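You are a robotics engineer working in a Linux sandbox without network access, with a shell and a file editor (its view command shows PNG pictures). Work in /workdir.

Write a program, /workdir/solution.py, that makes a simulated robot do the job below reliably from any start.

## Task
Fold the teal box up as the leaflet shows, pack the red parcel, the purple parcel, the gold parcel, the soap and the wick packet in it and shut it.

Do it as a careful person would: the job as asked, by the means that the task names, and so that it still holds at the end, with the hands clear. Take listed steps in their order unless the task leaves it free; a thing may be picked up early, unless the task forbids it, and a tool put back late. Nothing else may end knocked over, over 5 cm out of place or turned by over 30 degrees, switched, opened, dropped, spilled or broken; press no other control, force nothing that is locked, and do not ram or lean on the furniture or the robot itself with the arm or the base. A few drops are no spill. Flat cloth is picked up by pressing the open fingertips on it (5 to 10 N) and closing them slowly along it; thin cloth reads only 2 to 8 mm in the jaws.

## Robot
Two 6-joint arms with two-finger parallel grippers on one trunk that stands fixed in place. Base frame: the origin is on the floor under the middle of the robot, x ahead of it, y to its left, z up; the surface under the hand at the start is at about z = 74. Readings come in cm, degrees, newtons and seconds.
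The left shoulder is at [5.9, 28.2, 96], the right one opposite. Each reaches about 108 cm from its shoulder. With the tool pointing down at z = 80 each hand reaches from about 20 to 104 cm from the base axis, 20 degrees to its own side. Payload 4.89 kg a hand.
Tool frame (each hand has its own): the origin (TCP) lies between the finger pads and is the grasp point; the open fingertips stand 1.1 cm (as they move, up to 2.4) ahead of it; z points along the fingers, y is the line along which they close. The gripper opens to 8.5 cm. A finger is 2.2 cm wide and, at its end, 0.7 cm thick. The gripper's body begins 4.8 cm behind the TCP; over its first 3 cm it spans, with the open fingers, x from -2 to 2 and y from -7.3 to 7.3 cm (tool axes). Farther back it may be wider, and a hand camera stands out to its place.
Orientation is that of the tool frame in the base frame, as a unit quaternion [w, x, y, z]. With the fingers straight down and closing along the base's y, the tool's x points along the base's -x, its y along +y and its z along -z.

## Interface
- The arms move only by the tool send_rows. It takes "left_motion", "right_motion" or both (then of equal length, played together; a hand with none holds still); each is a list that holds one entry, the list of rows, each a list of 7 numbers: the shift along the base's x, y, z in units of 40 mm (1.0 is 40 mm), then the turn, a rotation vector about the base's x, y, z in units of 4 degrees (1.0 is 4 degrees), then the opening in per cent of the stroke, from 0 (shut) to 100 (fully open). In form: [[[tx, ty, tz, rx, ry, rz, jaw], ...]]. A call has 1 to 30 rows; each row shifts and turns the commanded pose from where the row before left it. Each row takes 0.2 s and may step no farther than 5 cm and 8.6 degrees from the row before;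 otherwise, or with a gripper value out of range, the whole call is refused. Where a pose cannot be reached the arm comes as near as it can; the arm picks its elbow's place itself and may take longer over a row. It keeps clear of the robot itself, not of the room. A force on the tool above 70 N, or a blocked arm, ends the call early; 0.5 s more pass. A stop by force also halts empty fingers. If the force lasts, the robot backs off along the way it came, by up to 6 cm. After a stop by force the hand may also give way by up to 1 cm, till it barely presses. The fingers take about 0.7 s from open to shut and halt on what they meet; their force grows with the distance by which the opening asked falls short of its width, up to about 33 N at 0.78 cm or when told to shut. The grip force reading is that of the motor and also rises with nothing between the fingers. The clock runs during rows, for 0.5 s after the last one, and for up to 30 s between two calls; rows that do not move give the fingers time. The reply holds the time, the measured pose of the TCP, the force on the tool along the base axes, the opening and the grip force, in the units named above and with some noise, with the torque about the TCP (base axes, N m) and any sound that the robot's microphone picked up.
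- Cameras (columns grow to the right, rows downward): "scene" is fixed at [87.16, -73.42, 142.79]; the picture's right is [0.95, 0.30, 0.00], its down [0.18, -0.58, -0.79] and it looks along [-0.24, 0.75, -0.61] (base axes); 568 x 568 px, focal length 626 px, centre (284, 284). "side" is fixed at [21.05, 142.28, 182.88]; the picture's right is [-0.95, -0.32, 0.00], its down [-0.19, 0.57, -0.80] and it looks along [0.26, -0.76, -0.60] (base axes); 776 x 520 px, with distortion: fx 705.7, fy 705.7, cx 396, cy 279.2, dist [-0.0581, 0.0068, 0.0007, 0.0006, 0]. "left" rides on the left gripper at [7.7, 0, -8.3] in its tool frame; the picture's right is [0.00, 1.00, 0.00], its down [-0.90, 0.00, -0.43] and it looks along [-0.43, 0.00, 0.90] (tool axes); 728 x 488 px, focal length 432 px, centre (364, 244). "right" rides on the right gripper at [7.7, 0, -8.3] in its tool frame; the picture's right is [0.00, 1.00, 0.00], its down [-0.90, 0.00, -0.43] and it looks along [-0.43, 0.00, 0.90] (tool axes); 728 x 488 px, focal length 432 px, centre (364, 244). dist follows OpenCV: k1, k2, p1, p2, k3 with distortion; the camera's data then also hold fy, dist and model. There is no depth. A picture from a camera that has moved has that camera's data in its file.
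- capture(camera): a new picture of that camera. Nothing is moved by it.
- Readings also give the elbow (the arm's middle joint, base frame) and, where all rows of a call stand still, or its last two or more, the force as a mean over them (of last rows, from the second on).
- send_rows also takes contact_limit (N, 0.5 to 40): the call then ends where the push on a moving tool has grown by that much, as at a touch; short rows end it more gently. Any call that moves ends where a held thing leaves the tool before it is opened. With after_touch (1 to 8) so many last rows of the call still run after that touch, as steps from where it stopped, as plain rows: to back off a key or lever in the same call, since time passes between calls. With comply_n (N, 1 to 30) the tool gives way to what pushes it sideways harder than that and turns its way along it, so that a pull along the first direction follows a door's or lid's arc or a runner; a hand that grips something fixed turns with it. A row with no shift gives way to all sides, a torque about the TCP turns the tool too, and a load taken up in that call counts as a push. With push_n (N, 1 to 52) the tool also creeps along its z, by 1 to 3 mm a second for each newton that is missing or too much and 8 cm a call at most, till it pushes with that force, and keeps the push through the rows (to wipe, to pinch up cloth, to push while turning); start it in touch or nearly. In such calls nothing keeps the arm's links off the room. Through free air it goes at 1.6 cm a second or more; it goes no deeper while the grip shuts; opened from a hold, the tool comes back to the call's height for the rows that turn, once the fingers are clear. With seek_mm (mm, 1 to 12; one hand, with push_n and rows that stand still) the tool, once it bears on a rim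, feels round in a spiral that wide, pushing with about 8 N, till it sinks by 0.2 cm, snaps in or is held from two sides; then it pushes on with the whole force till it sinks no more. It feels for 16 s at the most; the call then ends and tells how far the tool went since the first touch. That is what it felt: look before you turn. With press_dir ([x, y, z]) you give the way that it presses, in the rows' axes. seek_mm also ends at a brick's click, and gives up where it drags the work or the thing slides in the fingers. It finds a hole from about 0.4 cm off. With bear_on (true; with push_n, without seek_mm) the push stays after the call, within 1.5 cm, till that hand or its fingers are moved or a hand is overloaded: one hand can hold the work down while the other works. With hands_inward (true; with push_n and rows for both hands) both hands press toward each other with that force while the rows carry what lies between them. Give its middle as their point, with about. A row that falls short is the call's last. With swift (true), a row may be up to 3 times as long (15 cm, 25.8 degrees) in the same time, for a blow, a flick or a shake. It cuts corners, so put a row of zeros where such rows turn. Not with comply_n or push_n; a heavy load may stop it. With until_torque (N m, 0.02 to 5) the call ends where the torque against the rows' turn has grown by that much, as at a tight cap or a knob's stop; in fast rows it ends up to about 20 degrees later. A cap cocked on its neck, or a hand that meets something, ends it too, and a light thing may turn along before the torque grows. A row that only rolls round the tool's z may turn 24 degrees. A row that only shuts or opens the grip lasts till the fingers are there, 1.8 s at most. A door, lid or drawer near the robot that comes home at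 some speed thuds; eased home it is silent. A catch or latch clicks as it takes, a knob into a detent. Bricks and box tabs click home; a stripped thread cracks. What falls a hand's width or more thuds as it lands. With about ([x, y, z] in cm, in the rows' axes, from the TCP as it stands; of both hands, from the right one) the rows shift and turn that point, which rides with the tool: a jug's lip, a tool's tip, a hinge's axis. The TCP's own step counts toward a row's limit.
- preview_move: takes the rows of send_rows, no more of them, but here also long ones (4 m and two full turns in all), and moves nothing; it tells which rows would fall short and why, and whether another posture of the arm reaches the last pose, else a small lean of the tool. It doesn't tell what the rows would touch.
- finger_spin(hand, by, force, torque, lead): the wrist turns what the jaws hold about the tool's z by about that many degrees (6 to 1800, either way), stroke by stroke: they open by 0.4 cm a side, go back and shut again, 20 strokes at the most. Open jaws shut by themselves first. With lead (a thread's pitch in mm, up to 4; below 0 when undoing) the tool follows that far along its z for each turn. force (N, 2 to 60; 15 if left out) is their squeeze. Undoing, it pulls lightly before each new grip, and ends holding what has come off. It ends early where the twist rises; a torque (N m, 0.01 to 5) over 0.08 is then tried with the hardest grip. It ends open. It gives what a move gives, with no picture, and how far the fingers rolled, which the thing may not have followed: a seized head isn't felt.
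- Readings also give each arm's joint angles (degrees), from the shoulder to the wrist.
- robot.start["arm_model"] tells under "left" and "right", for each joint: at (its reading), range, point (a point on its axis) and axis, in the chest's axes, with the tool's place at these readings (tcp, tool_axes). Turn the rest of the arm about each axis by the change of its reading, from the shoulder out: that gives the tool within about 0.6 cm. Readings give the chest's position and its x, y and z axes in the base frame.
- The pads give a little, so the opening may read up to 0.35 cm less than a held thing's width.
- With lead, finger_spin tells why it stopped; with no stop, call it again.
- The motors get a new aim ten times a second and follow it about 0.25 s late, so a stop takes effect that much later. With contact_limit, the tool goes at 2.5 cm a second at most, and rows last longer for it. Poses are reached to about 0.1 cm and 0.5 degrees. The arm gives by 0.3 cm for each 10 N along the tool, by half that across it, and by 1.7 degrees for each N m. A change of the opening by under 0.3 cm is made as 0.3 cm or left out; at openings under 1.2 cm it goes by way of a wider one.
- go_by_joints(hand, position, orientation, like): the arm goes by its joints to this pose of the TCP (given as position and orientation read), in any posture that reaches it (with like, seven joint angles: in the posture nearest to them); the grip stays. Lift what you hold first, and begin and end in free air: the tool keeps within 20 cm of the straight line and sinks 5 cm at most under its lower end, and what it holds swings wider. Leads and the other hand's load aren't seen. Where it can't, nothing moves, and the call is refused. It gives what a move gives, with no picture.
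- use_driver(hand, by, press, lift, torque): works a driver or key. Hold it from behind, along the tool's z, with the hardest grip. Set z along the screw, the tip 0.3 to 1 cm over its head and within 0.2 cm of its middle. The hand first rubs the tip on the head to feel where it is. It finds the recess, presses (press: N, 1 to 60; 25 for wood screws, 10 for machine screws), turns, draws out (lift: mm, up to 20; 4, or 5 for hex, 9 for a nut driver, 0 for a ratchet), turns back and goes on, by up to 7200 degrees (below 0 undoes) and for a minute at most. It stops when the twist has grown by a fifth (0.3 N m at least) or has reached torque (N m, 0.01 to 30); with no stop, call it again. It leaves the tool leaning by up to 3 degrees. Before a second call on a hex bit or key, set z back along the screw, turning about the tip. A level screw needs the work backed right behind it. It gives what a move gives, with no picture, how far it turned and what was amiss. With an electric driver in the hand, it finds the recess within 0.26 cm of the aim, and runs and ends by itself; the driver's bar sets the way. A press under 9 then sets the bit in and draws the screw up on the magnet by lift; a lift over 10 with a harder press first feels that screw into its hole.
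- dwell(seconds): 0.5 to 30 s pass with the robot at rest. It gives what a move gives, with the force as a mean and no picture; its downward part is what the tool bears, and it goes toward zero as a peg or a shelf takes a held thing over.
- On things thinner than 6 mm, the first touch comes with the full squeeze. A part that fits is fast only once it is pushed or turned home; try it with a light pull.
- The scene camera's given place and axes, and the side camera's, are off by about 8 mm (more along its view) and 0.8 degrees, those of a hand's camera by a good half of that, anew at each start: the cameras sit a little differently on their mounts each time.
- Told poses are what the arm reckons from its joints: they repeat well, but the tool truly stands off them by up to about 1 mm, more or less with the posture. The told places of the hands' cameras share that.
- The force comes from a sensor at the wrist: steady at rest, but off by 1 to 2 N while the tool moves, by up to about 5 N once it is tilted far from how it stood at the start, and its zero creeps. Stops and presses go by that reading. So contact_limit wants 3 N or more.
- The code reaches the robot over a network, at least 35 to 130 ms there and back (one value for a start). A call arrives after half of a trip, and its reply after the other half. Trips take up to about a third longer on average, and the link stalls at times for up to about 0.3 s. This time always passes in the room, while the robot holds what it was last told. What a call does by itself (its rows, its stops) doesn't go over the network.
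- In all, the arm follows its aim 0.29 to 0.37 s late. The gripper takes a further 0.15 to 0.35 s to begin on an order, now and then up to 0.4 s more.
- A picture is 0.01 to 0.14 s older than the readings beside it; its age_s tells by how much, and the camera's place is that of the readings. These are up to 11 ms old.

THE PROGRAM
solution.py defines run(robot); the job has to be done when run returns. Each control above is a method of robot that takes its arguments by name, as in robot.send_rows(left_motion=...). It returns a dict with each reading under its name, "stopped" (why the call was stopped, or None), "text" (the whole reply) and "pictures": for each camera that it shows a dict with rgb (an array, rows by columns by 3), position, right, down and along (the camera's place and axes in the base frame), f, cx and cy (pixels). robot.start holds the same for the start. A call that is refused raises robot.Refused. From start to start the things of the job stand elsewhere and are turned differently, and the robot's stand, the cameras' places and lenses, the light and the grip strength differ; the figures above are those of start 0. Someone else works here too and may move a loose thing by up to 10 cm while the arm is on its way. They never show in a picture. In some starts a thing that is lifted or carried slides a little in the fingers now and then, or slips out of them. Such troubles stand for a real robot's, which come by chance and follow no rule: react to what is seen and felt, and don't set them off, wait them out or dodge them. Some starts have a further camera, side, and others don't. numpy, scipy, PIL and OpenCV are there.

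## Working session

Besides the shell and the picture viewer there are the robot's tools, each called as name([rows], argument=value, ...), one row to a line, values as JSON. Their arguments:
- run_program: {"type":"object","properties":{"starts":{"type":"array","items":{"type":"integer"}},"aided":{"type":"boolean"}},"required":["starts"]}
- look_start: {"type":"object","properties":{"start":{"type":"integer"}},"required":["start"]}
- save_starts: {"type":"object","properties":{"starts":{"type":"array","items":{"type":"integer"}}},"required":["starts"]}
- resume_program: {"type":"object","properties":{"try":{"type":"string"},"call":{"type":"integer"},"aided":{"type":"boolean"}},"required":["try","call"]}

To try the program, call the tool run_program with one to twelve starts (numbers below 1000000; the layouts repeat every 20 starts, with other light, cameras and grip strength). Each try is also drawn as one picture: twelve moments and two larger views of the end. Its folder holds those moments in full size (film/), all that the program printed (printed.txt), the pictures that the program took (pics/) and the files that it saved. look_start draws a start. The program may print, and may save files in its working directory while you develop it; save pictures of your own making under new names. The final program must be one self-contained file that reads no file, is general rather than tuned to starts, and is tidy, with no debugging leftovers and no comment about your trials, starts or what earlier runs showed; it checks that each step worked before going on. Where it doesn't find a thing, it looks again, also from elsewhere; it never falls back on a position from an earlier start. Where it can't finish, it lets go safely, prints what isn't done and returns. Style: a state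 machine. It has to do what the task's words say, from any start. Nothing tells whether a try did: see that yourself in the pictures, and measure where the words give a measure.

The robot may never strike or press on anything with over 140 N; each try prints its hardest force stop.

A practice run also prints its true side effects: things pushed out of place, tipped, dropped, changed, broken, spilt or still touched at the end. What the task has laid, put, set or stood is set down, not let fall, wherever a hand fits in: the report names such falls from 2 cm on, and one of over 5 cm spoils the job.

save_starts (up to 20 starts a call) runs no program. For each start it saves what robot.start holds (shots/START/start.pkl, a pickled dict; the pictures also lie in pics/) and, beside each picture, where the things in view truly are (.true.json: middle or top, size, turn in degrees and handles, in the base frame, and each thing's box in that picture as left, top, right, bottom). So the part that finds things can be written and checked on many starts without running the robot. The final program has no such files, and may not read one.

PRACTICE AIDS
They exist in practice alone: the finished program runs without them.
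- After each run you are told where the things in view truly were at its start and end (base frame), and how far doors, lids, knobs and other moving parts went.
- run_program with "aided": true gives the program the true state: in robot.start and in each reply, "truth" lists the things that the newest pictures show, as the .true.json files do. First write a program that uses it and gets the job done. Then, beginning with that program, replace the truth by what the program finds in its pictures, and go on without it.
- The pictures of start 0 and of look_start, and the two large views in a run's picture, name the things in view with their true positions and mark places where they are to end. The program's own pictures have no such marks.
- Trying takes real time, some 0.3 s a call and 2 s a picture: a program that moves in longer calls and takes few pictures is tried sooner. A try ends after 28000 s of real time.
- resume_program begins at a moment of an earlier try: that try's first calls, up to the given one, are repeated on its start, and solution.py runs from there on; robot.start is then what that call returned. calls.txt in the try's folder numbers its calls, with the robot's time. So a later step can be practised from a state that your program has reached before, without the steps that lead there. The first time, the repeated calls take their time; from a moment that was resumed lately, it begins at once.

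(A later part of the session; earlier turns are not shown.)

run_program(starts=[182,180,177,185,201,207], aided=true)

```text
start 182: the program ran to its end; ended at 900 s after 331 calls; force stops 0; side effects: none; picture: runs/085_start182/film.png
truly, at the start (base frame, cm): teal box middle [78.1, -24.0, 74.1], turned 10.0 degrees; red parcel middle [62.9, -52.9, 75.7], turned 5.0 degrees; teal box inside top [78.1, -23.8, 74.3], turned 10.0 degrees; purple parcel middle [90.1, -50.3, 75.7], turned 111.0 degrees; gold parcel middle [63.0, 33.1, 75.7], turned 93.0 degrees; soap middle [73.8, -52.6, 75.5], turned -19.0 degrees; wick packet middle [64.0, 18.7, 75.5], turned 91.0 degrees; teal box left front ear middle [65.9, -39.0, 74.1], turned to 0.0 degrees (shut 90.0, open 0.0); teal box left side middle [63.7, -26.5, 74.1], turned to 0.0 degrees (shut 90.0, open 0.0); teal box left lid wing middle [60.3, -1.6, 74.1], turned to 0.0 degrees (shut 90.0, open 0.0); teal box left back ear middle [61.6, -14.1, 74.1], turned to 0.0 degrees (shut 90.0, open 0.0); teal box lid middle [73.8, 0.4, 74.1], turned to 0.0 degrees (shut 90.0, open 0.0); teal box lid flap middle [71.8, 11.9, 74.1], turned to 0.0 degrees (shut 90.0, open 0.0); teal box front wall middle [80.3, -36.4, 74.1], turned to -0.0 degrees (shut 90.0, open 0.0); teal box wall top middle [80.8, -39.1, 74.1], turned to -0.0 degrees (shut 90.0, open 0.0); teal box inner wall middle [81.2, -41.8, 74.1], turned to 0.0 degrees (shut 90.0, open 0.0)
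truly, at the end (base frame, cm): teal box middle [66.3, -26.6, 74.1], turned 8.0 degrees; red parcel middle [73.6, -27.7, 76.0], turned -82.0 degrees; teal box inside top [66.3, -26.4, 74.3], turned 8.0 degrees; purple parcel middle [66.5, -28.6, 76.0], turned 98.0 degrees; gold parcel middle [59.6, -29.6, 76.0], turned 98.0 degrees; soap middle [70.0, -20.2, 75.8], turned 8.0 degrees; wick packet middle [61.0, -21.2, 75.8], turned 7.0 degrees; teal box wall top middle [67.7, -36.3, 79.1], turned to 83.1 degrees (shut 90.0, open 0.0); teal box left front ear middle [58.5, -37.6, 76.6], turned to 89.6 degrees (shut 90.0, open 0.0); teal box front wall middle [67.8, -36.7, 76.6], turned to 89.5 degrees (shut 90.0, open 0.0); teal box inner wall middle [67.7, -36.0, 76.7], turned to 96.0 degrees (shut 90.0, open 0.0); teal box lid flap middle [67.5, -35.2, 76.5], turned to 102.5 degrees (shut 90.0, open 0.0); teal box right front ear middle [76.9, -35.0, 76.6], turned to 89.6 degrees (shut 90.0, open 0.0); teal box lid middle [66.3, -26.1, 78.7], turned to 91.2 degrees (shut 90.0, open 0.0); teal box left lid wing middle [54.7, -28.0, 76.8], turned to 87.8 degrees (shut 90.0, open 0.0); teal box left side middle [54.3, -28.3, 76.6], turned to 89.6 degrees (shut 90.0, open 0.0)
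truly, parts that move: teal box left front ear turns from 90 (shut) to 0 (open) degrees: 0 at the start, -45.7 to 149.6 on the way, 89.6 at the end; teal box left side turns from 90 (shut) to 0 (open) degrees: 0 at the start, -1.1 to 150.9 on the way, 89.6 at the end; teal box left lid wing turns from 90 (shut) to 0 (open) degrees: 0 at the start, -0.6 to 102 on the way, 87.8 at the end; teal box left back ear turns from 90 (shut) to 0 (open) degrees: 0 at the start, -45.7 to 162.5 on the way, 95.8 at the end; teal box lid turns from 90 (shut) to 0 (open) degrees: 0 at the start, -2.7 to 91.2 on the way, 91.2 at the end; teal box lid flap turns from 90 (shut) to 0 (open) degrees: 0 at the start, 0 to 172 on the way, 102.5 at the end; teal box front wall turns from 90 (shut) to 0 (open) degrees: -0 at the start, -0 to 90.5 on the way, 89.5 at the end; teal box wall top turns from 90 (shut) to 0 (open) degrees: -0 at the start, -0 to 98.4 on the way, 83.1 at the end
<su0><fosi9>  drag left [-12.17   0.09   0.  ]
  drag left [-1.76  1.38  0.  ]
[-1  2]_13_13[88 91]<fofrea58>  ear 87  ear 88<rafrwa72>[0]_13F 9.5 <roinwa84><sefrwa95>[112]    #99 ['heard: click, click']
<fobaea100>  ear 98  ear 98<rabawa121>[0]_13[32]<laliop138>[0]<pa146>g 8.0<pa164>g 9.1<pa181>g 7.9<pa198>g 16.5<pa215>g 6.9<folied232>[2 1 0]_11_11_13[ 99  46 122]<brliup276>[0]_13[36]<swli300>[90 27]<tuwi309>z0z3z4z4z3<prli319><chli322>[90 90][90 90]END t900 nwing=88 flap=102 lid=91 top=83 inner=96

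start 180: the program ran to its end; ended at 888 s after 334 calls; force stops 0; side effects: none; picture: runs/085_start180/film.png
truly, at the start (base frame, cm): teal box middle [66.7, -0.2, 74.1], turned 29.0 degrees; red parcel middle [48.6, -34.2, 75.7], turned 106.0 degrees; teal box inside top [66.6, -0.1, 74.3], turned 29.0 degrees; purple parcel middle [81.2, -25.4, 75.7], turned 69.0 degrees; gold parcel middle [57.2, 43.7, 75.7], turned 24.0 degrees; soap middle [57.7, -29.7, 75.5], turned -87.0 degrees; wick packet middle [72.4, 37.7, 75.5], turned 23.0 degrees; teal box right lid wing middle [66.6, 28.3, 74.1], turned to 0.0 degrees (shut 90.0, open 0.0); teal box left front ear middle [60.0, -18.4, 74.1], turned to 0.0 degrees (shut 90.0, open 0.0); teal box left side middle [53.9, -7.3, 74.1], turned to 0.0 degrees (shut 90.0, open 0.0); teal box right back ear middle [73.5, 17.8, 74.1], turned to 0.0 degrees (shut 90.0, open 0.0); teal box lid middle [54.8, 21.4, 74.1], turned to 0.0 degrees (shut 90.0, open 0.0); teal box lid flap middle [49.2, 31.7, 74.1], turned to 0.0 degrees (shut 90.0, open 0.0); teal box front wall middle [72.8, -11.3, 74.1], turned to -0.0 degrees (shut 90.0, open 0.0); teal box wall top middle [74.1, -13.8, 74.1], turned to -0.0 degrees (shut 90.0, open 0.0); teal box inner wall middle [75.4, -16.2, 74.1], turned to 0.0 degrees (shut 90.0, open 0.0)
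truly, at the end (base frame, cm): teal box middle [64.7, -3.2, 74.1], turned 24.0 degrees; red parcel middle [71.8, -2.3, 76.0], turned 114.0 degrees; teal box inside top [64.7, -3.1, 74.3], turned 24.0 degrees; purple parcel middle [65.6, -5.2, 76.0], turned 114.0 degrees; gold parcel middle [59.1, -8.0, 76.0], turned -66.0 degrees; soap middle [66.4, 4.1, 75.8], turned -156.0 degrees; wick packet middle [58.2, 0.3, 75.8], turned 24.0 degrees; teal box wall top middle [68.8, -12.2, 79.1], turned to 85.1 degrees (shut 90.0, open 0.0); teal box left front ear middle [60.3, -16.0, 76.6], turned to 89.6 degrees (shut 90.0, open 0.0); teal box front wall middle [68.9, -12.5, 76.6], turned to 89.4 degrees (shut 90.0, open 0.0); teal box inner wall middle [68.6, -11.9, 76.7], turned to 94.0 degrees (shut 90.0, open 0.0); teal box lid flap middle [68.3, -11.2, 76.5], turned to 102.5 degrees (shut 90.0, open 0.0); teal box right front ear middle [77.2, -8.4, 76.6], turned to 89.6 degrees (shut 90.0, open 0.0); teal box lid middle [64.6, -2.8, 78.7], turned to 91.1 degrees (shut 90.0, open 0.0); teal box left lid wing middle [53.9, -7.9, 76.8], turned to 87.8 degrees (shut 90.0, open 0.0); teal box left side middle [53.6, -8.2, 76.6], turned to 89.6 degrees (shut 90.0, open 0.0)
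truly, parts that move: teal box right lid wing turns from 90 (shut) to 0 (open) degrees: 0 at the start, 0 to 169.7 on the way, 100.2 at the end; teal box left front ear turns from 90 (shut) to 0 (open) degrees: 0 at the start, -42.1 to 150.2 on the way, 89.6 at the end; teal box left side turns from 90 (shut) to 0 (open) degrees: 0 at the start, 0 to 150 on the way, 89.6 at the end; teal box right back ear turns from 90 (shut) to 0 (open) degrees: 0 at the start, -27.1 to 161.3 on the way, 95.9 at the end; teal box lid turns from 90 (shut) to 0 (open) degrees: 0 at the start, -2.7 to 91.1 on the way, 91.1 at the end; teal box lid flap turns from 90 (shut) to 0 (open) degrees: 0 at the start, 0 to 172 on the way, 102.5 at the end; teal box front wall turns from 90 (shut) to 0 (open) degrees: -0 at the start, -0 to 90.5 on the way, 89.4 at the end; teal box wall top turns from 90 (shut) to 0 (open) degrees: -0 at the start, -0 to 97.7 on the way, 85.1 at the end
<su0><fosi21>  drag left [-3.99  1.05  0.  ]
[1 1]_10_10[87 90]<fofrea63>  ear 87  ear 89<rafrwa77>[0]_10F 10.3 <roinwa89><sefrwa100>[90]    #104 ['heard: click, click']
<fobaea105>  ear 98  ear 98<rabawa126>[0]_13[31]<laliop142>[0]<pa150>g 10.0<pa168>g 11.0<pa185>g 10.1<pa202>g 18.1<pa219>g 8.6<folied236>[ 0  1 -1]_19_19_13[100  43 111]<brliup280>[0]_16[36]<swli303>[91 26]<tuwi312>z0z1z2z0z1<prli322><chli325>[90 90][94 90]END t888 nwing=88 flap=102 lid=91 top=85 inner=94

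start 177: the program ran to its end; ended at 853 s after 334 calls; force stops 0; side effects: none; picture: runs/085_start177/film.png
truly, at the start (base frame, cm): teal box middle [62.0, -1.0, 74.1], turned 7.0 degrees; red parcel middle [52.3, -31.0, 75.7], turned -146.0 degrees; teal box inside top [62.0, -0.9, 74.3], turned 7.0 degrees; purple parcel middle [65.2, -30.9, 75.7], turned -73.0 degrees; gold parcel middle [53.4, 52.4, 75.7], turned 72.0 degrees; soap middle [81.1, -22.6, 75.5], turned 7.0 degrees; wick packet middle [86.4, 35.3, 75.5], turned 79.0 degrees; teal box right lid wing middle [72.4, 25.5, 74.1], turned to 0.0 degrees (shut 90.0, open 0.0); teal box lid middle [58.9, 23.5, 74.1], turned to 0.0 degrees (shut 90.0, open 0.0); teal box lid flap middle [57.5, 35.1, 74.1], turned to 0.0 degrees (shut 90.0, open 0.0); teal box right back ear middle [74.9, 13.3, 74.1], turned to 0.0 degrees (shut 90.0, open 0.0); teal box inner wall middle [64.3, -19.0, 74.1], turned to 0.0 degrees (shut 90.0, open 0.0); teal box wall top middle [63.9, -16.3, 74.1], turned to -0.0 degrees (shut 90.0, open 0.0); teal box back wall middle [60.4, 11.5, 74.1], turned to -0.0 degrees (shut 90.0, open 0.0); teal box front wall middle [63.6, -13.6, 74.1], turned to -0.0 degrees (shut 90.0, open 0.0); teal box right front ear middle [78.1, -11.8, 74.1], turned to 0.0 degrees (shut 90.0, open 0.0)
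truly, at the end (base frame, cm): teal box middle [62.6, -2.8, 74.1], turned 4.0 degrees; red parcel middle [69.6, -4.4, 76.0], turned -86.0 degrees; teal box inside top [62.6, -2.6, 74.3], turned 4.0 degrees; purple parcel middle [62.7, -4.6, 76.0], turned -87.0 degrees; gold parcel middle [55.8, -5.3, 76.0], turned 94.0 degrees; soap middle [66.7, 3.3, 75.8], turned 4.0 degrees; wick packet middle [57.7, 2.8, 75.8], turned 4.0 degrees; teal box wall top middle [63.3, -12.6, 79.1], turned to 83.1 degrees (shut 90.0, open 0.0); teal box left front ear middle [54.1, -13.2, 76.6], turned to 89.6 degrees (shut 90.0, open 0.0); teal box front wall middle [63.3, -12.9, 76.6], turned to 89.5 degrees (shut 90.0, open 0.0); teal box inner wall middle [63.2, -12.2, 76.7], turned to 96.0 degrees (shut 90.0, open 0.0); teal box lid flap middle [63.2, -11.4, 76.4], turned to 102.4 degrees (shut 90.0, open 0.0); teal box right front ear middle [72.5, -12.0, 76.6], turned to 89.6 degrees (shut 90.0, open 0.0); teal box lid middle [62.6, -2.3, 78.7], turned to 91.2 degrees (shut 90.0, open 0.0); teal box left lid wing middle [50.9, -3.4, 76.8], turned to 87.8 degrees (shut 90.0, open 0.0); teal box left side middle [50.5, -3.6, 76.6], turned to 89.6 degrees (shut 90.0, open 0.0)
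truly, parts that move: teal box right lid wing turns from 90 (shut) to 0 (open) degrees: 0 at the start, 0 to 170.1 on the way, 100.3 at the end; teal box lid turns from 90 (shut) to 0 (open) degrees: 0 at the start, 0 to 91.2 on the way, 91.2 at the end; teal box lid flap turns from 90 (shut) to 0 (open) degrees: 0 at the start, 0 to 172 on the way, 102.4 at the end; teal box right back ear turns from 90 (shut) to 0 (open) degrees: 0 at the start, -27.5 to 161.2 on the way, 95.8 at the end; teal box inner wall turns from 90 (shut) to 0 (open) degrees: 0 at the start, 0 to 108.8 on the way, 96 at the end; teal box wall top turns from 90 (shut) to 0 (open) degrees: -0 at the start, -0 to 97.6 on the way, 83.1 at the end; teal box back wall turns from 90 (shut) to 0 (open) degrees: -0 at the start, -1.3 to 90.7 on the way, 90.7 at the end; teal box front wall turns from 90 (shut) to 0 (open) degrees: -0 at the start, -0 to 91.4 on the way, 89.5 at the end
<su0><fosi27>[0 3]_10_10[86 90]<fofrea62>  ear 88  ear 90<rafrwa76>[1]_10F 9.8 <roinwa89><sefrwa99>[90]    #103 ['heard: click, click']
<fobaea104>  ear 98  ear 100<rabawa125>[0]_13[34]<laliop141>[0]<pa149>g 9.1<pa167>g 6.8<pa184>g 6.9<pa201>g 16.4<pa218>g 5.7<folied235>[-1  2 -1]_10_10_13[101  43 111]<brliup280>[0]_10[38]<swli303>[91 26]<tuwi312>z2z2z2z3z3<prli322><chli325>[90 90][94 90]END t852 nwing=88 flap=102 lid=91 top=83 inner=96

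start 185: the program ran to its end; ended at 870 s after 324 calls; force stops 0; side effects: none; picture: runs/085_start185/film.png
truly, at the start (base frame, cm): teal box middle [71.8, -16.0, 74.1], turned -17.0 degrees; red parcel middle [94.2, -35.3, 75.7], turned 129.0 degrees; teal box inside top [71.8, -15.8, 74.3], turned -17.0 degrees; purple parcel middle [68.1, -43.4, 75.7], turned 116.0 degrees; gold parcel middle [60.4, 33.7, 75.7], turned -146.0 degrees; soap middle [57.0, -52.3, 75.5], turned 128.0 degrees; wick packet middle [87.2, 32.5, 75.5], turned -157.0 degrees; teal box left lid wing middle [65.9, 11.9, 74.1], turned to 0.0 degrees (shut 90.0, open 0.0); teal box left back ear middle [61.4, 0.2, 74.1], turned to 0.0 degrees (shut 90.0, open 0.0); teal box inner wall middle [66.6, -33.4, 74.1], turned to 0.0 degrees (shut 90.0, open 0.0); teal box wall top middle [67.4, -30.7, 74.1], turned to -0.0 degrees (shut 90.0, open 0.0); teal box left front ear middle [54.2, -24.0, 74.1], turned to 0.0 degrees (shut 90.0, open 0.0); teal box front wall middle [68.2, -28.1, 74.1], turned to -0.0 degrees (shut 90.0, open 0.0); teal box lid middle [78.8, 7.7, 74.1], turned to 0.0 degrees (shut 90.0, open 0.0); teal box left side middle [57.8, -11.8, 74.1], turned to 0.0 degrees (shut 90.0, open 0.0); teal box back wall middle [75.4, -3.9, 74.1], turned to -0.0 degrees (shut 90.0, open 0.0)
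truly, at the end (base frame, cm): teal box middle [63.2, -13.0, 74.1], turned -17.0 degrees; red parcel middle [69.2, -17.1, 76.0], turned 72.0 degrees; teal box inside top [63.2, -12.8, 74.3], turned -17.0 degrees; purple parcel middle [62.5, -14.9, 76.0], turned 72.0 degrees; gold parcel middle [55.7, -12.9, 76.0], turned -108.0 degrees; soap middle [69.2, -8.8, 75.8], turned 163.0 degrees; wick packet middle [60.6, -6.0, 75.8], turned 163.0 degrees; teal box wall top middle [60.2, -22.4, 79.1], turned to 82.2 degrees (shut 90.0, open 0.0); teal box left front ear middle [51.4, -19.7, 76.6], turned to 89.6 degrees (shut 90.0, open 0.0); teal box front wall middle [60.1, -22.7, 76.6], turned to 89.5 degrees (shut 90.0, open 0.0); teal box inner wall middle [60.4, -22.0, 76.7], turned to 96.9 degrees (shut 90.0, open 0.0); teal box lid flap middle [60.6, -21.3, 76.4], turned to 102.6 degrees (shut 90.0, open 0.0); teal box right front ear middle [69.1, -25.1, 76.6], turned to 89.6 degrees (shut 90.0, open 0.0); teal box lid middle [63.3, -12.6, 78.7], turned to 91.4 degrees (shut 90.0, open 0.0); teal box left side middle [51.5, -9.4, 76.6], turned to 89.6 degrees (shut 90.0, open 0.0); teal box left lid wing middle [52.0, -9.3, 76.8], turned to 87.8 degrees (shut 90.0, open 0.0)
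truly, parts that move: teal box left lid wing turns from 90 (shut) to 0 (open) degrees: 0 at the start, 0 to 100.5 on the way, 87.8 at the end; teal box left back ear turns from 90 (shut) to 0 (open) degrees: 0 at the start, -28 to 163.4 on the way, 96.4 at the end; teal box inner wall turns from 90 (shut) to 0 (open) degrees: 0 at the start, 0 to 108.2 on the way, 96.9 at the end; teal box wall top turns from 90 (shut) to 0 (open) degrees: -0 at the start, -0 to 98.4 on the way, 82.2 at the end; teal box left front ear turns from 90 (shut) to 0 (open) degrees: 0 at the start, -28 to 148.2 on the way, 89.6 at the end; teal box front wall turns from 90 (shut) to 0 (open) degrees: -0 at the start, -0 to 91.3 on the way, 89.5 at the end; teal box lid turns from 90 (shut) to 0 (open) degrees: 0 at the start, -2.7 to 91.4 on the way, 91.4 at the end; teal box left side turns from 90 (shut) to 0 (open) degrees: 0 at the start, 0 to 146.8 on the way, 89.6 at the end
<su0><fosi9>  drag left [-10.06   2.21   0.  ]
[0 4]_10_10[86 89]<fofrea51>  ear 88  ear 88<rafrwa65>[1]_10F 12.2 <roinwa77><sefrwa88>[89]    #92 ['heard: click, click']
<fobaea93>  ear 98  ear 98<rabawa114>[0]_15[31]<laliop131>[0]<pa139>g 7.1<pa157>g 6.7<pa174>g 7.6<pa191>g 17.4<pa208>g 6.9<folied225>[ 1 -1 -2]_16_16_14[100  45 111]<brliup269>[0]_15[37]<swli293>[91 26]<tuwi302>z0z1z2z3<prli312><chli315>[90 90][90 90]END t870 nwing=88 flap=103 lid=91 top=82 inner=97

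start 201: the program ran to its end; ended at 852 s after 317 calls; force stops 0; side effects: none; picture: runs/085_start201/film.png
truly, at the start (base frame, cm): teal box middle [65.1, -3.3, 74.1], turned 1.0 degrees; red parcel middle [58.5, -38.3, 75.7], turned -74.0 degrees; teal box inside top [65.1, -3.1, 74.3], turned 1.0 degrees; purple parcel middle [76.4, -32.8, 75.7], turned -113.0 degrees; gold parcel middle [68.7, 54.3, 75.7], turned -157.0 degrees; soap middle [87.5, -40.4, 75.5], turned 32.0 degrees; wick packet middle [83.3, 38.5, 75.5], turned 47.0 degrees; teal box lid flap middle [64.2, 33.1, 74.1], turned to 0.0 degrees (shut 90.0, open 0.0); teal box lid middle [64.5, 21.5, 74.1], turned to 0.0 degrees (shut 90.0, open 0.0); teal box inner wall middle [65.5, -21.4, 74.1], turned to 0.0 degrees (shut 90.0, open 0.0); teal box right lid wing middle [78.1, 22.1, 74.1], turned to 0.0 degrees (shut 90.0, open 0.0); teal box wall top middle [65.5, -18.7, 74.1], turned to -0.0 degrees (shut 90.0, open 0.0); teal box left front ear middle [50.8, -16.4, 74.1], turned to 0.0 degrees (shut 90.0, open 0.0); teal box front wall middle [65.4, -15.9, 74.1], turned to -0.0 degrees (shut 90.0, open 0.0); teal box left lid wing middle [50.8, 21.5, 74.1], turned to 0.0 degrees (shut 90.0, open 0.0); teal box back wall middle [64.8, 9.4, 74.1], turned to -0.0 degrees (shut 90.0, open 0.0)
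truly, at the end (base frame, cm): teal box middle [65.4, -4.6, 74.1], turned -1.0 degrees; red parcel middle [72.4, -6.8, 76.0], turned -92.0 degrees; teal box inside top [65.5, -4.5, 74.3], turned -1.0 degrees; purple parcel middle [65.3, -6.8, 76.0], turned -92.0 degrees; gold parcel middle [58.2, -6.3, 76.0], turned -91.0 degrees; soap middle [69.9, 1.2, 75.8], turned -1.0 degrees; wick packet middle [61.1, 1.5, 75.8], turned -1.0 degrees; teal box wall top middle [65.3, -14.5, 79.1], turned to 81.9 degrees (shut 90.0, open 0.0); teal box left front ear middle [56.0, -14.3, 76.6], turned to 89.6 degrees (shut 90.0, open 0.0); teal box front wall middle [65.3, -14.8, 76.6], turned to 89.5 degrees (shut 90.0, open 0.0); teal box inner wall middle [65.3, -14.1, 76.7], turned to 97.1 degrees (shut 90.0, open 0.0); teal box lid flap middle [65.3, -13.3, 76.4], turned to 102.6 degrees (shut 90.0, open 0.0); teal box right front ear middle [74.5, -14.6, 76.6], turned to 89.6 degrees (shut 90.0, open 0.0); teal box lid middle [65.5, -4.2, 78.7], turned to 91.4 degrees (shut 90.0, open 0.0); teal box left side middle [53.3, -4.4, 76.6], turned to 89.7 degrees (shut 90.0, open 0.0); teal box left lid wing middle [53.7, -4.2, 76.7], turned to 87.8 degrees (shut 90.0, open 0.0)
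truly, parts that move: teal box lid flap turns from 90 (shut) to 0 (open) degrees: 0 at the start, 0 to 172 on the way, 102.6 at the end; teal box lid turns from 90 (shut) to 0 (open) degrees: 0 at the start, -2.7 to 91.4 on the way, 91.4 at the end; teal box inner wall turns from 90 (shut) to 0 (open) degrees: 0 at the start, 0 to 108.1 on the way, 97.1 at the end; teal box right lid wing turns from 90 (shut) to 0 (open) degrees: 0 at the start, 0 to 168.7 on the way, 99.6 at the end; teal box wall top turns from 90 (shut) to 0 (open) degrees: -0 at the start, -0 to 97.5 on the way, 81.9 at the end; teal box left front ear turns from 90 (shut) to 0 (open) degrees: 0 at the start, -47.6 to 150.7 on the way, 89.6 at the end; teal box front wall turns from 90 (shut) to 0 (open) degrees: -0 at the start, -0 to 90.8 on the way, 89.5 at the end; teal box left lid wing turns from 90 (shut) to 0 (open) degrees: 0 at the start, 0 to 100.8 on the way, 87.8 at the end
<su0><fosi9>[1 2]_15_15[87 91]<fofrea44>  ear 88  ear 90<rafrwa58>[1]_16F 10.2 <roinwa71><sefrwa81>[90]    #85 ['heard: click, click']
<fobaea86>  ear 96  ear 98<rabawa107>[0]_13[31]<laliop123>[0]<pa131>g 8.2<pa149>g 10.0<pa166>g 9.4<pa183>g 17.8<pa202>g 8.1<folied219>[-1  1 -2]_19_19_18[101  43 106]<brliup263>[0]_16[36]<swli286>[90 28]<tuwi295>z1z1z2z2<prli305><chli308>[95 90][94 90]END t852 nwing=88 flap=103 lid=91 top=82 inner=97

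start 207: the program ran to its end; ended at 879 s after 330 calls; force stops 0; side effects: none; picture: runs/085_start207/film.png
truly, at the start (base frame, cm): teal box middle [58.5, -14.7, 74.1], turned 19.0 degrees; red parcel middle [71.7, -40.2, 75.7], turned -59.0 degrees; teal box inside top [58.5, -14.5, 74.3], turned 19.0 degrees; purple parcel middle [45.8, -44.7, 75.7], turned 35.0 degrees; gold parcel middle [42.8, 33.1, 75.7], turned 163.0 degrees; soap middle [62.1, -52.1, 75.5], turned -76.0 degrees; wick packet middle [71.6, 16.5, 75.5], turned 32.0 degrees; teal box lid middle [50.4, 8.7, 74.1], turned to 0.0 degrees (shut 90.0, open 0.0); teal box back wall middle [54.4, -2.7, 74.1], turned to -0.0 degrees (shut 90.0, open 0.0); teal box right lid wing middle [63.2, 13.5, 74.1], turned to 0.0 degrees (shut 90.0, open 0.0); teal box right back ear middle [68.2, 2.0, 74.1], turned to 0.0 degrees (shut 90.0, open 0.0); teal box lid flap middle [46.6, 19.7, 74.1], turned to 0.0 degrees (shut 90.0, open 0.0); teal box left lid wing middle [37.4, 4.5, 74.1], turned to 0.0 degrees (shut 90.0, open 0.0); teal box left back ear middle [40.6, -7.6, 74.1], turned to 0.0 degrees (shut 90.0, open 0.0); teal box left front ear middle [48.9, -31.5, 74.1], turned to 0.0 degrees (shut 90.0, open 0.0); teal box inner wall middle [64.5, -31.8, 74.1], turned to 0.0 degrees (shut 90.0, open 0.0)
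truly, at the end (base frame, cm): teal box middle [60.9, -14.4, 74.1], turned 18.0 degrees; red parcel middle [68.0, -14.0, 76.0], turned -72.0 degrees; teal box inside top [60.8, -14.2, 74.3], turned 18.0 degrees; purple parcel middle [61.3, -16.4, 76.0], turned 108.0 degrees; gold parcel middle [54.8, -18.5, 76.0], turned 108.0 degrees; soap middle [63.2, -7.4, 75.8], turned -162.0 degrees; wick packet middle [54.7, -10.3, 75.8], turned 18.0 degrees; teal box wall top middle [64.0, -23.7, 79.1], turned to 83.4 degrees (shut 90.0, open 0.0); teal box left front ear middle [55.2, -26.6, 76.6], turned to 89.6 degrees (shut 90.0, open 0.0); teal box front wall middle [64.1, -24.0, 76.6], turned to 89.4 degrees (shut 90.0, open 0.0); teal box inner wall middle [63.8, -23.3, 76.7], turned to 95.7 degrees (shut 90.0, open 0.0); teal box lid flap middle [63.6, -22.6, 76.7], turned to 102.6 degrees (shut 90.0, open 0.0); teal box right front ear middle [72.7, -20.8, 76.6], turned to 89.6 degrees (shut 90.0, open 0.0); teal box lid middle [60.7, -13.9, 78.8], turned to 90.5 degrees (shut 90.0, open 0.0); teal box left lid wing middle [49.6, -17.9, 76.9], turned to 87.8 degrees (shut 90.0, open 0.0); teal box left side middle [49.3, -18.2, 76.6], turned to 89.4 degrees (shut 90.0, open 0.0)
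truly, parts that move: teal box lid turns from 90 (shut) to 0 (open) degrees: 0 at the start, -2.7 to 90.5 on the way, 90.5 at the end; teal box back wall turns from 90 (shut) to 0 (open) degrees: -0 at the start, -1 to 90.7 on the way, 90.7 at the end; teal box right lid wing turns from 90 (shut) to 0 (open) degrees: 0 at the start, 0 to 169 on the way, 99.7 at the end; teal box right back ear turns from 90 (shut) to 0 (open) degrees: 0 at the start, -27.9 to 162.1 on the way, 95.9 at the end; teal box lid flap turns from 90 (shut) to 0 (open) degrees: 0 at the start, 0 to 172 on the way, 102.6 at the end; teal box left lid wing turns from 90 (shut) to 0 (open) degrees: 0 at the start, 0 to 96.6 on the way, 87.8 at the end; teal box left back ear turns from 90 (shut) to 0 (open) degrees: 0 at the start, -51.2 to 164.4 on the way, 96.7 at the end; teal box left front ear turns from 90 (shut) to 0 (open) degrees: 0 at the start, -51.3 to 150.1 on the way, 89.6 at the end
<su0><fosi9>  drag left [-0.29  2.22  0.  ]
[0 1]_15_13[87 91]<fofrea51>  ear 87  ear 88<rafrwa65>[0]_15F 8.5 <roinwa77><sefrwa88>[90]    #92 ['heard: click, click']
<fobaea93>  drag right [ 1.88 -0.69  0.  ]
  ear 97  ear 98<rabawa121>[0]_10  edge -0.31
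[31]<laliop137>[0]<pa145>g 6.6<pa164>g 6.6<pa181>g 6.1<pa198>g 18.3<pa215>g 6.1<folied232>[ 0  1 -2]_10_10_10  edge -0.34
[ 98  49 104]<brliup276>[0]_10  look#299 l 60.0 -13.2 19.8 q0.92 [36.] err[ 0.33 -0.32] 0.2 t0 
<swli299>[91 25]<tuwi308>z1z0z1z2<prli318><chli321>[90 90][89 90]END t879 nwing=88 flap=103 top=83 inner=96
```

```bash
cd /workdir && cat build.sh && ./build.sh && wc -l solution.py && awk 'length>120' solution.py | wc -l && grep -n -i "truth" solution.py | head; diff -r src tmp/src_v7 && echo same; python3 -c "import ast;ast.parse(open('solution.py').read())"
```

```text
#!/bin/bash
# build.sh            -> final solution
# build.sh dev [opts] -> with practice logging; extra python from tmp/opts.py
cd /workdir
cat src/[a-z]_*.py > solution.py
if [ "$1" = dev ]; then cat dev.py tmp/opts.py >> solution.py; fi
python3 -m py_compile solution.py && wc -l solution.py
1545 solution.py
1545 solution.py
0
same
```

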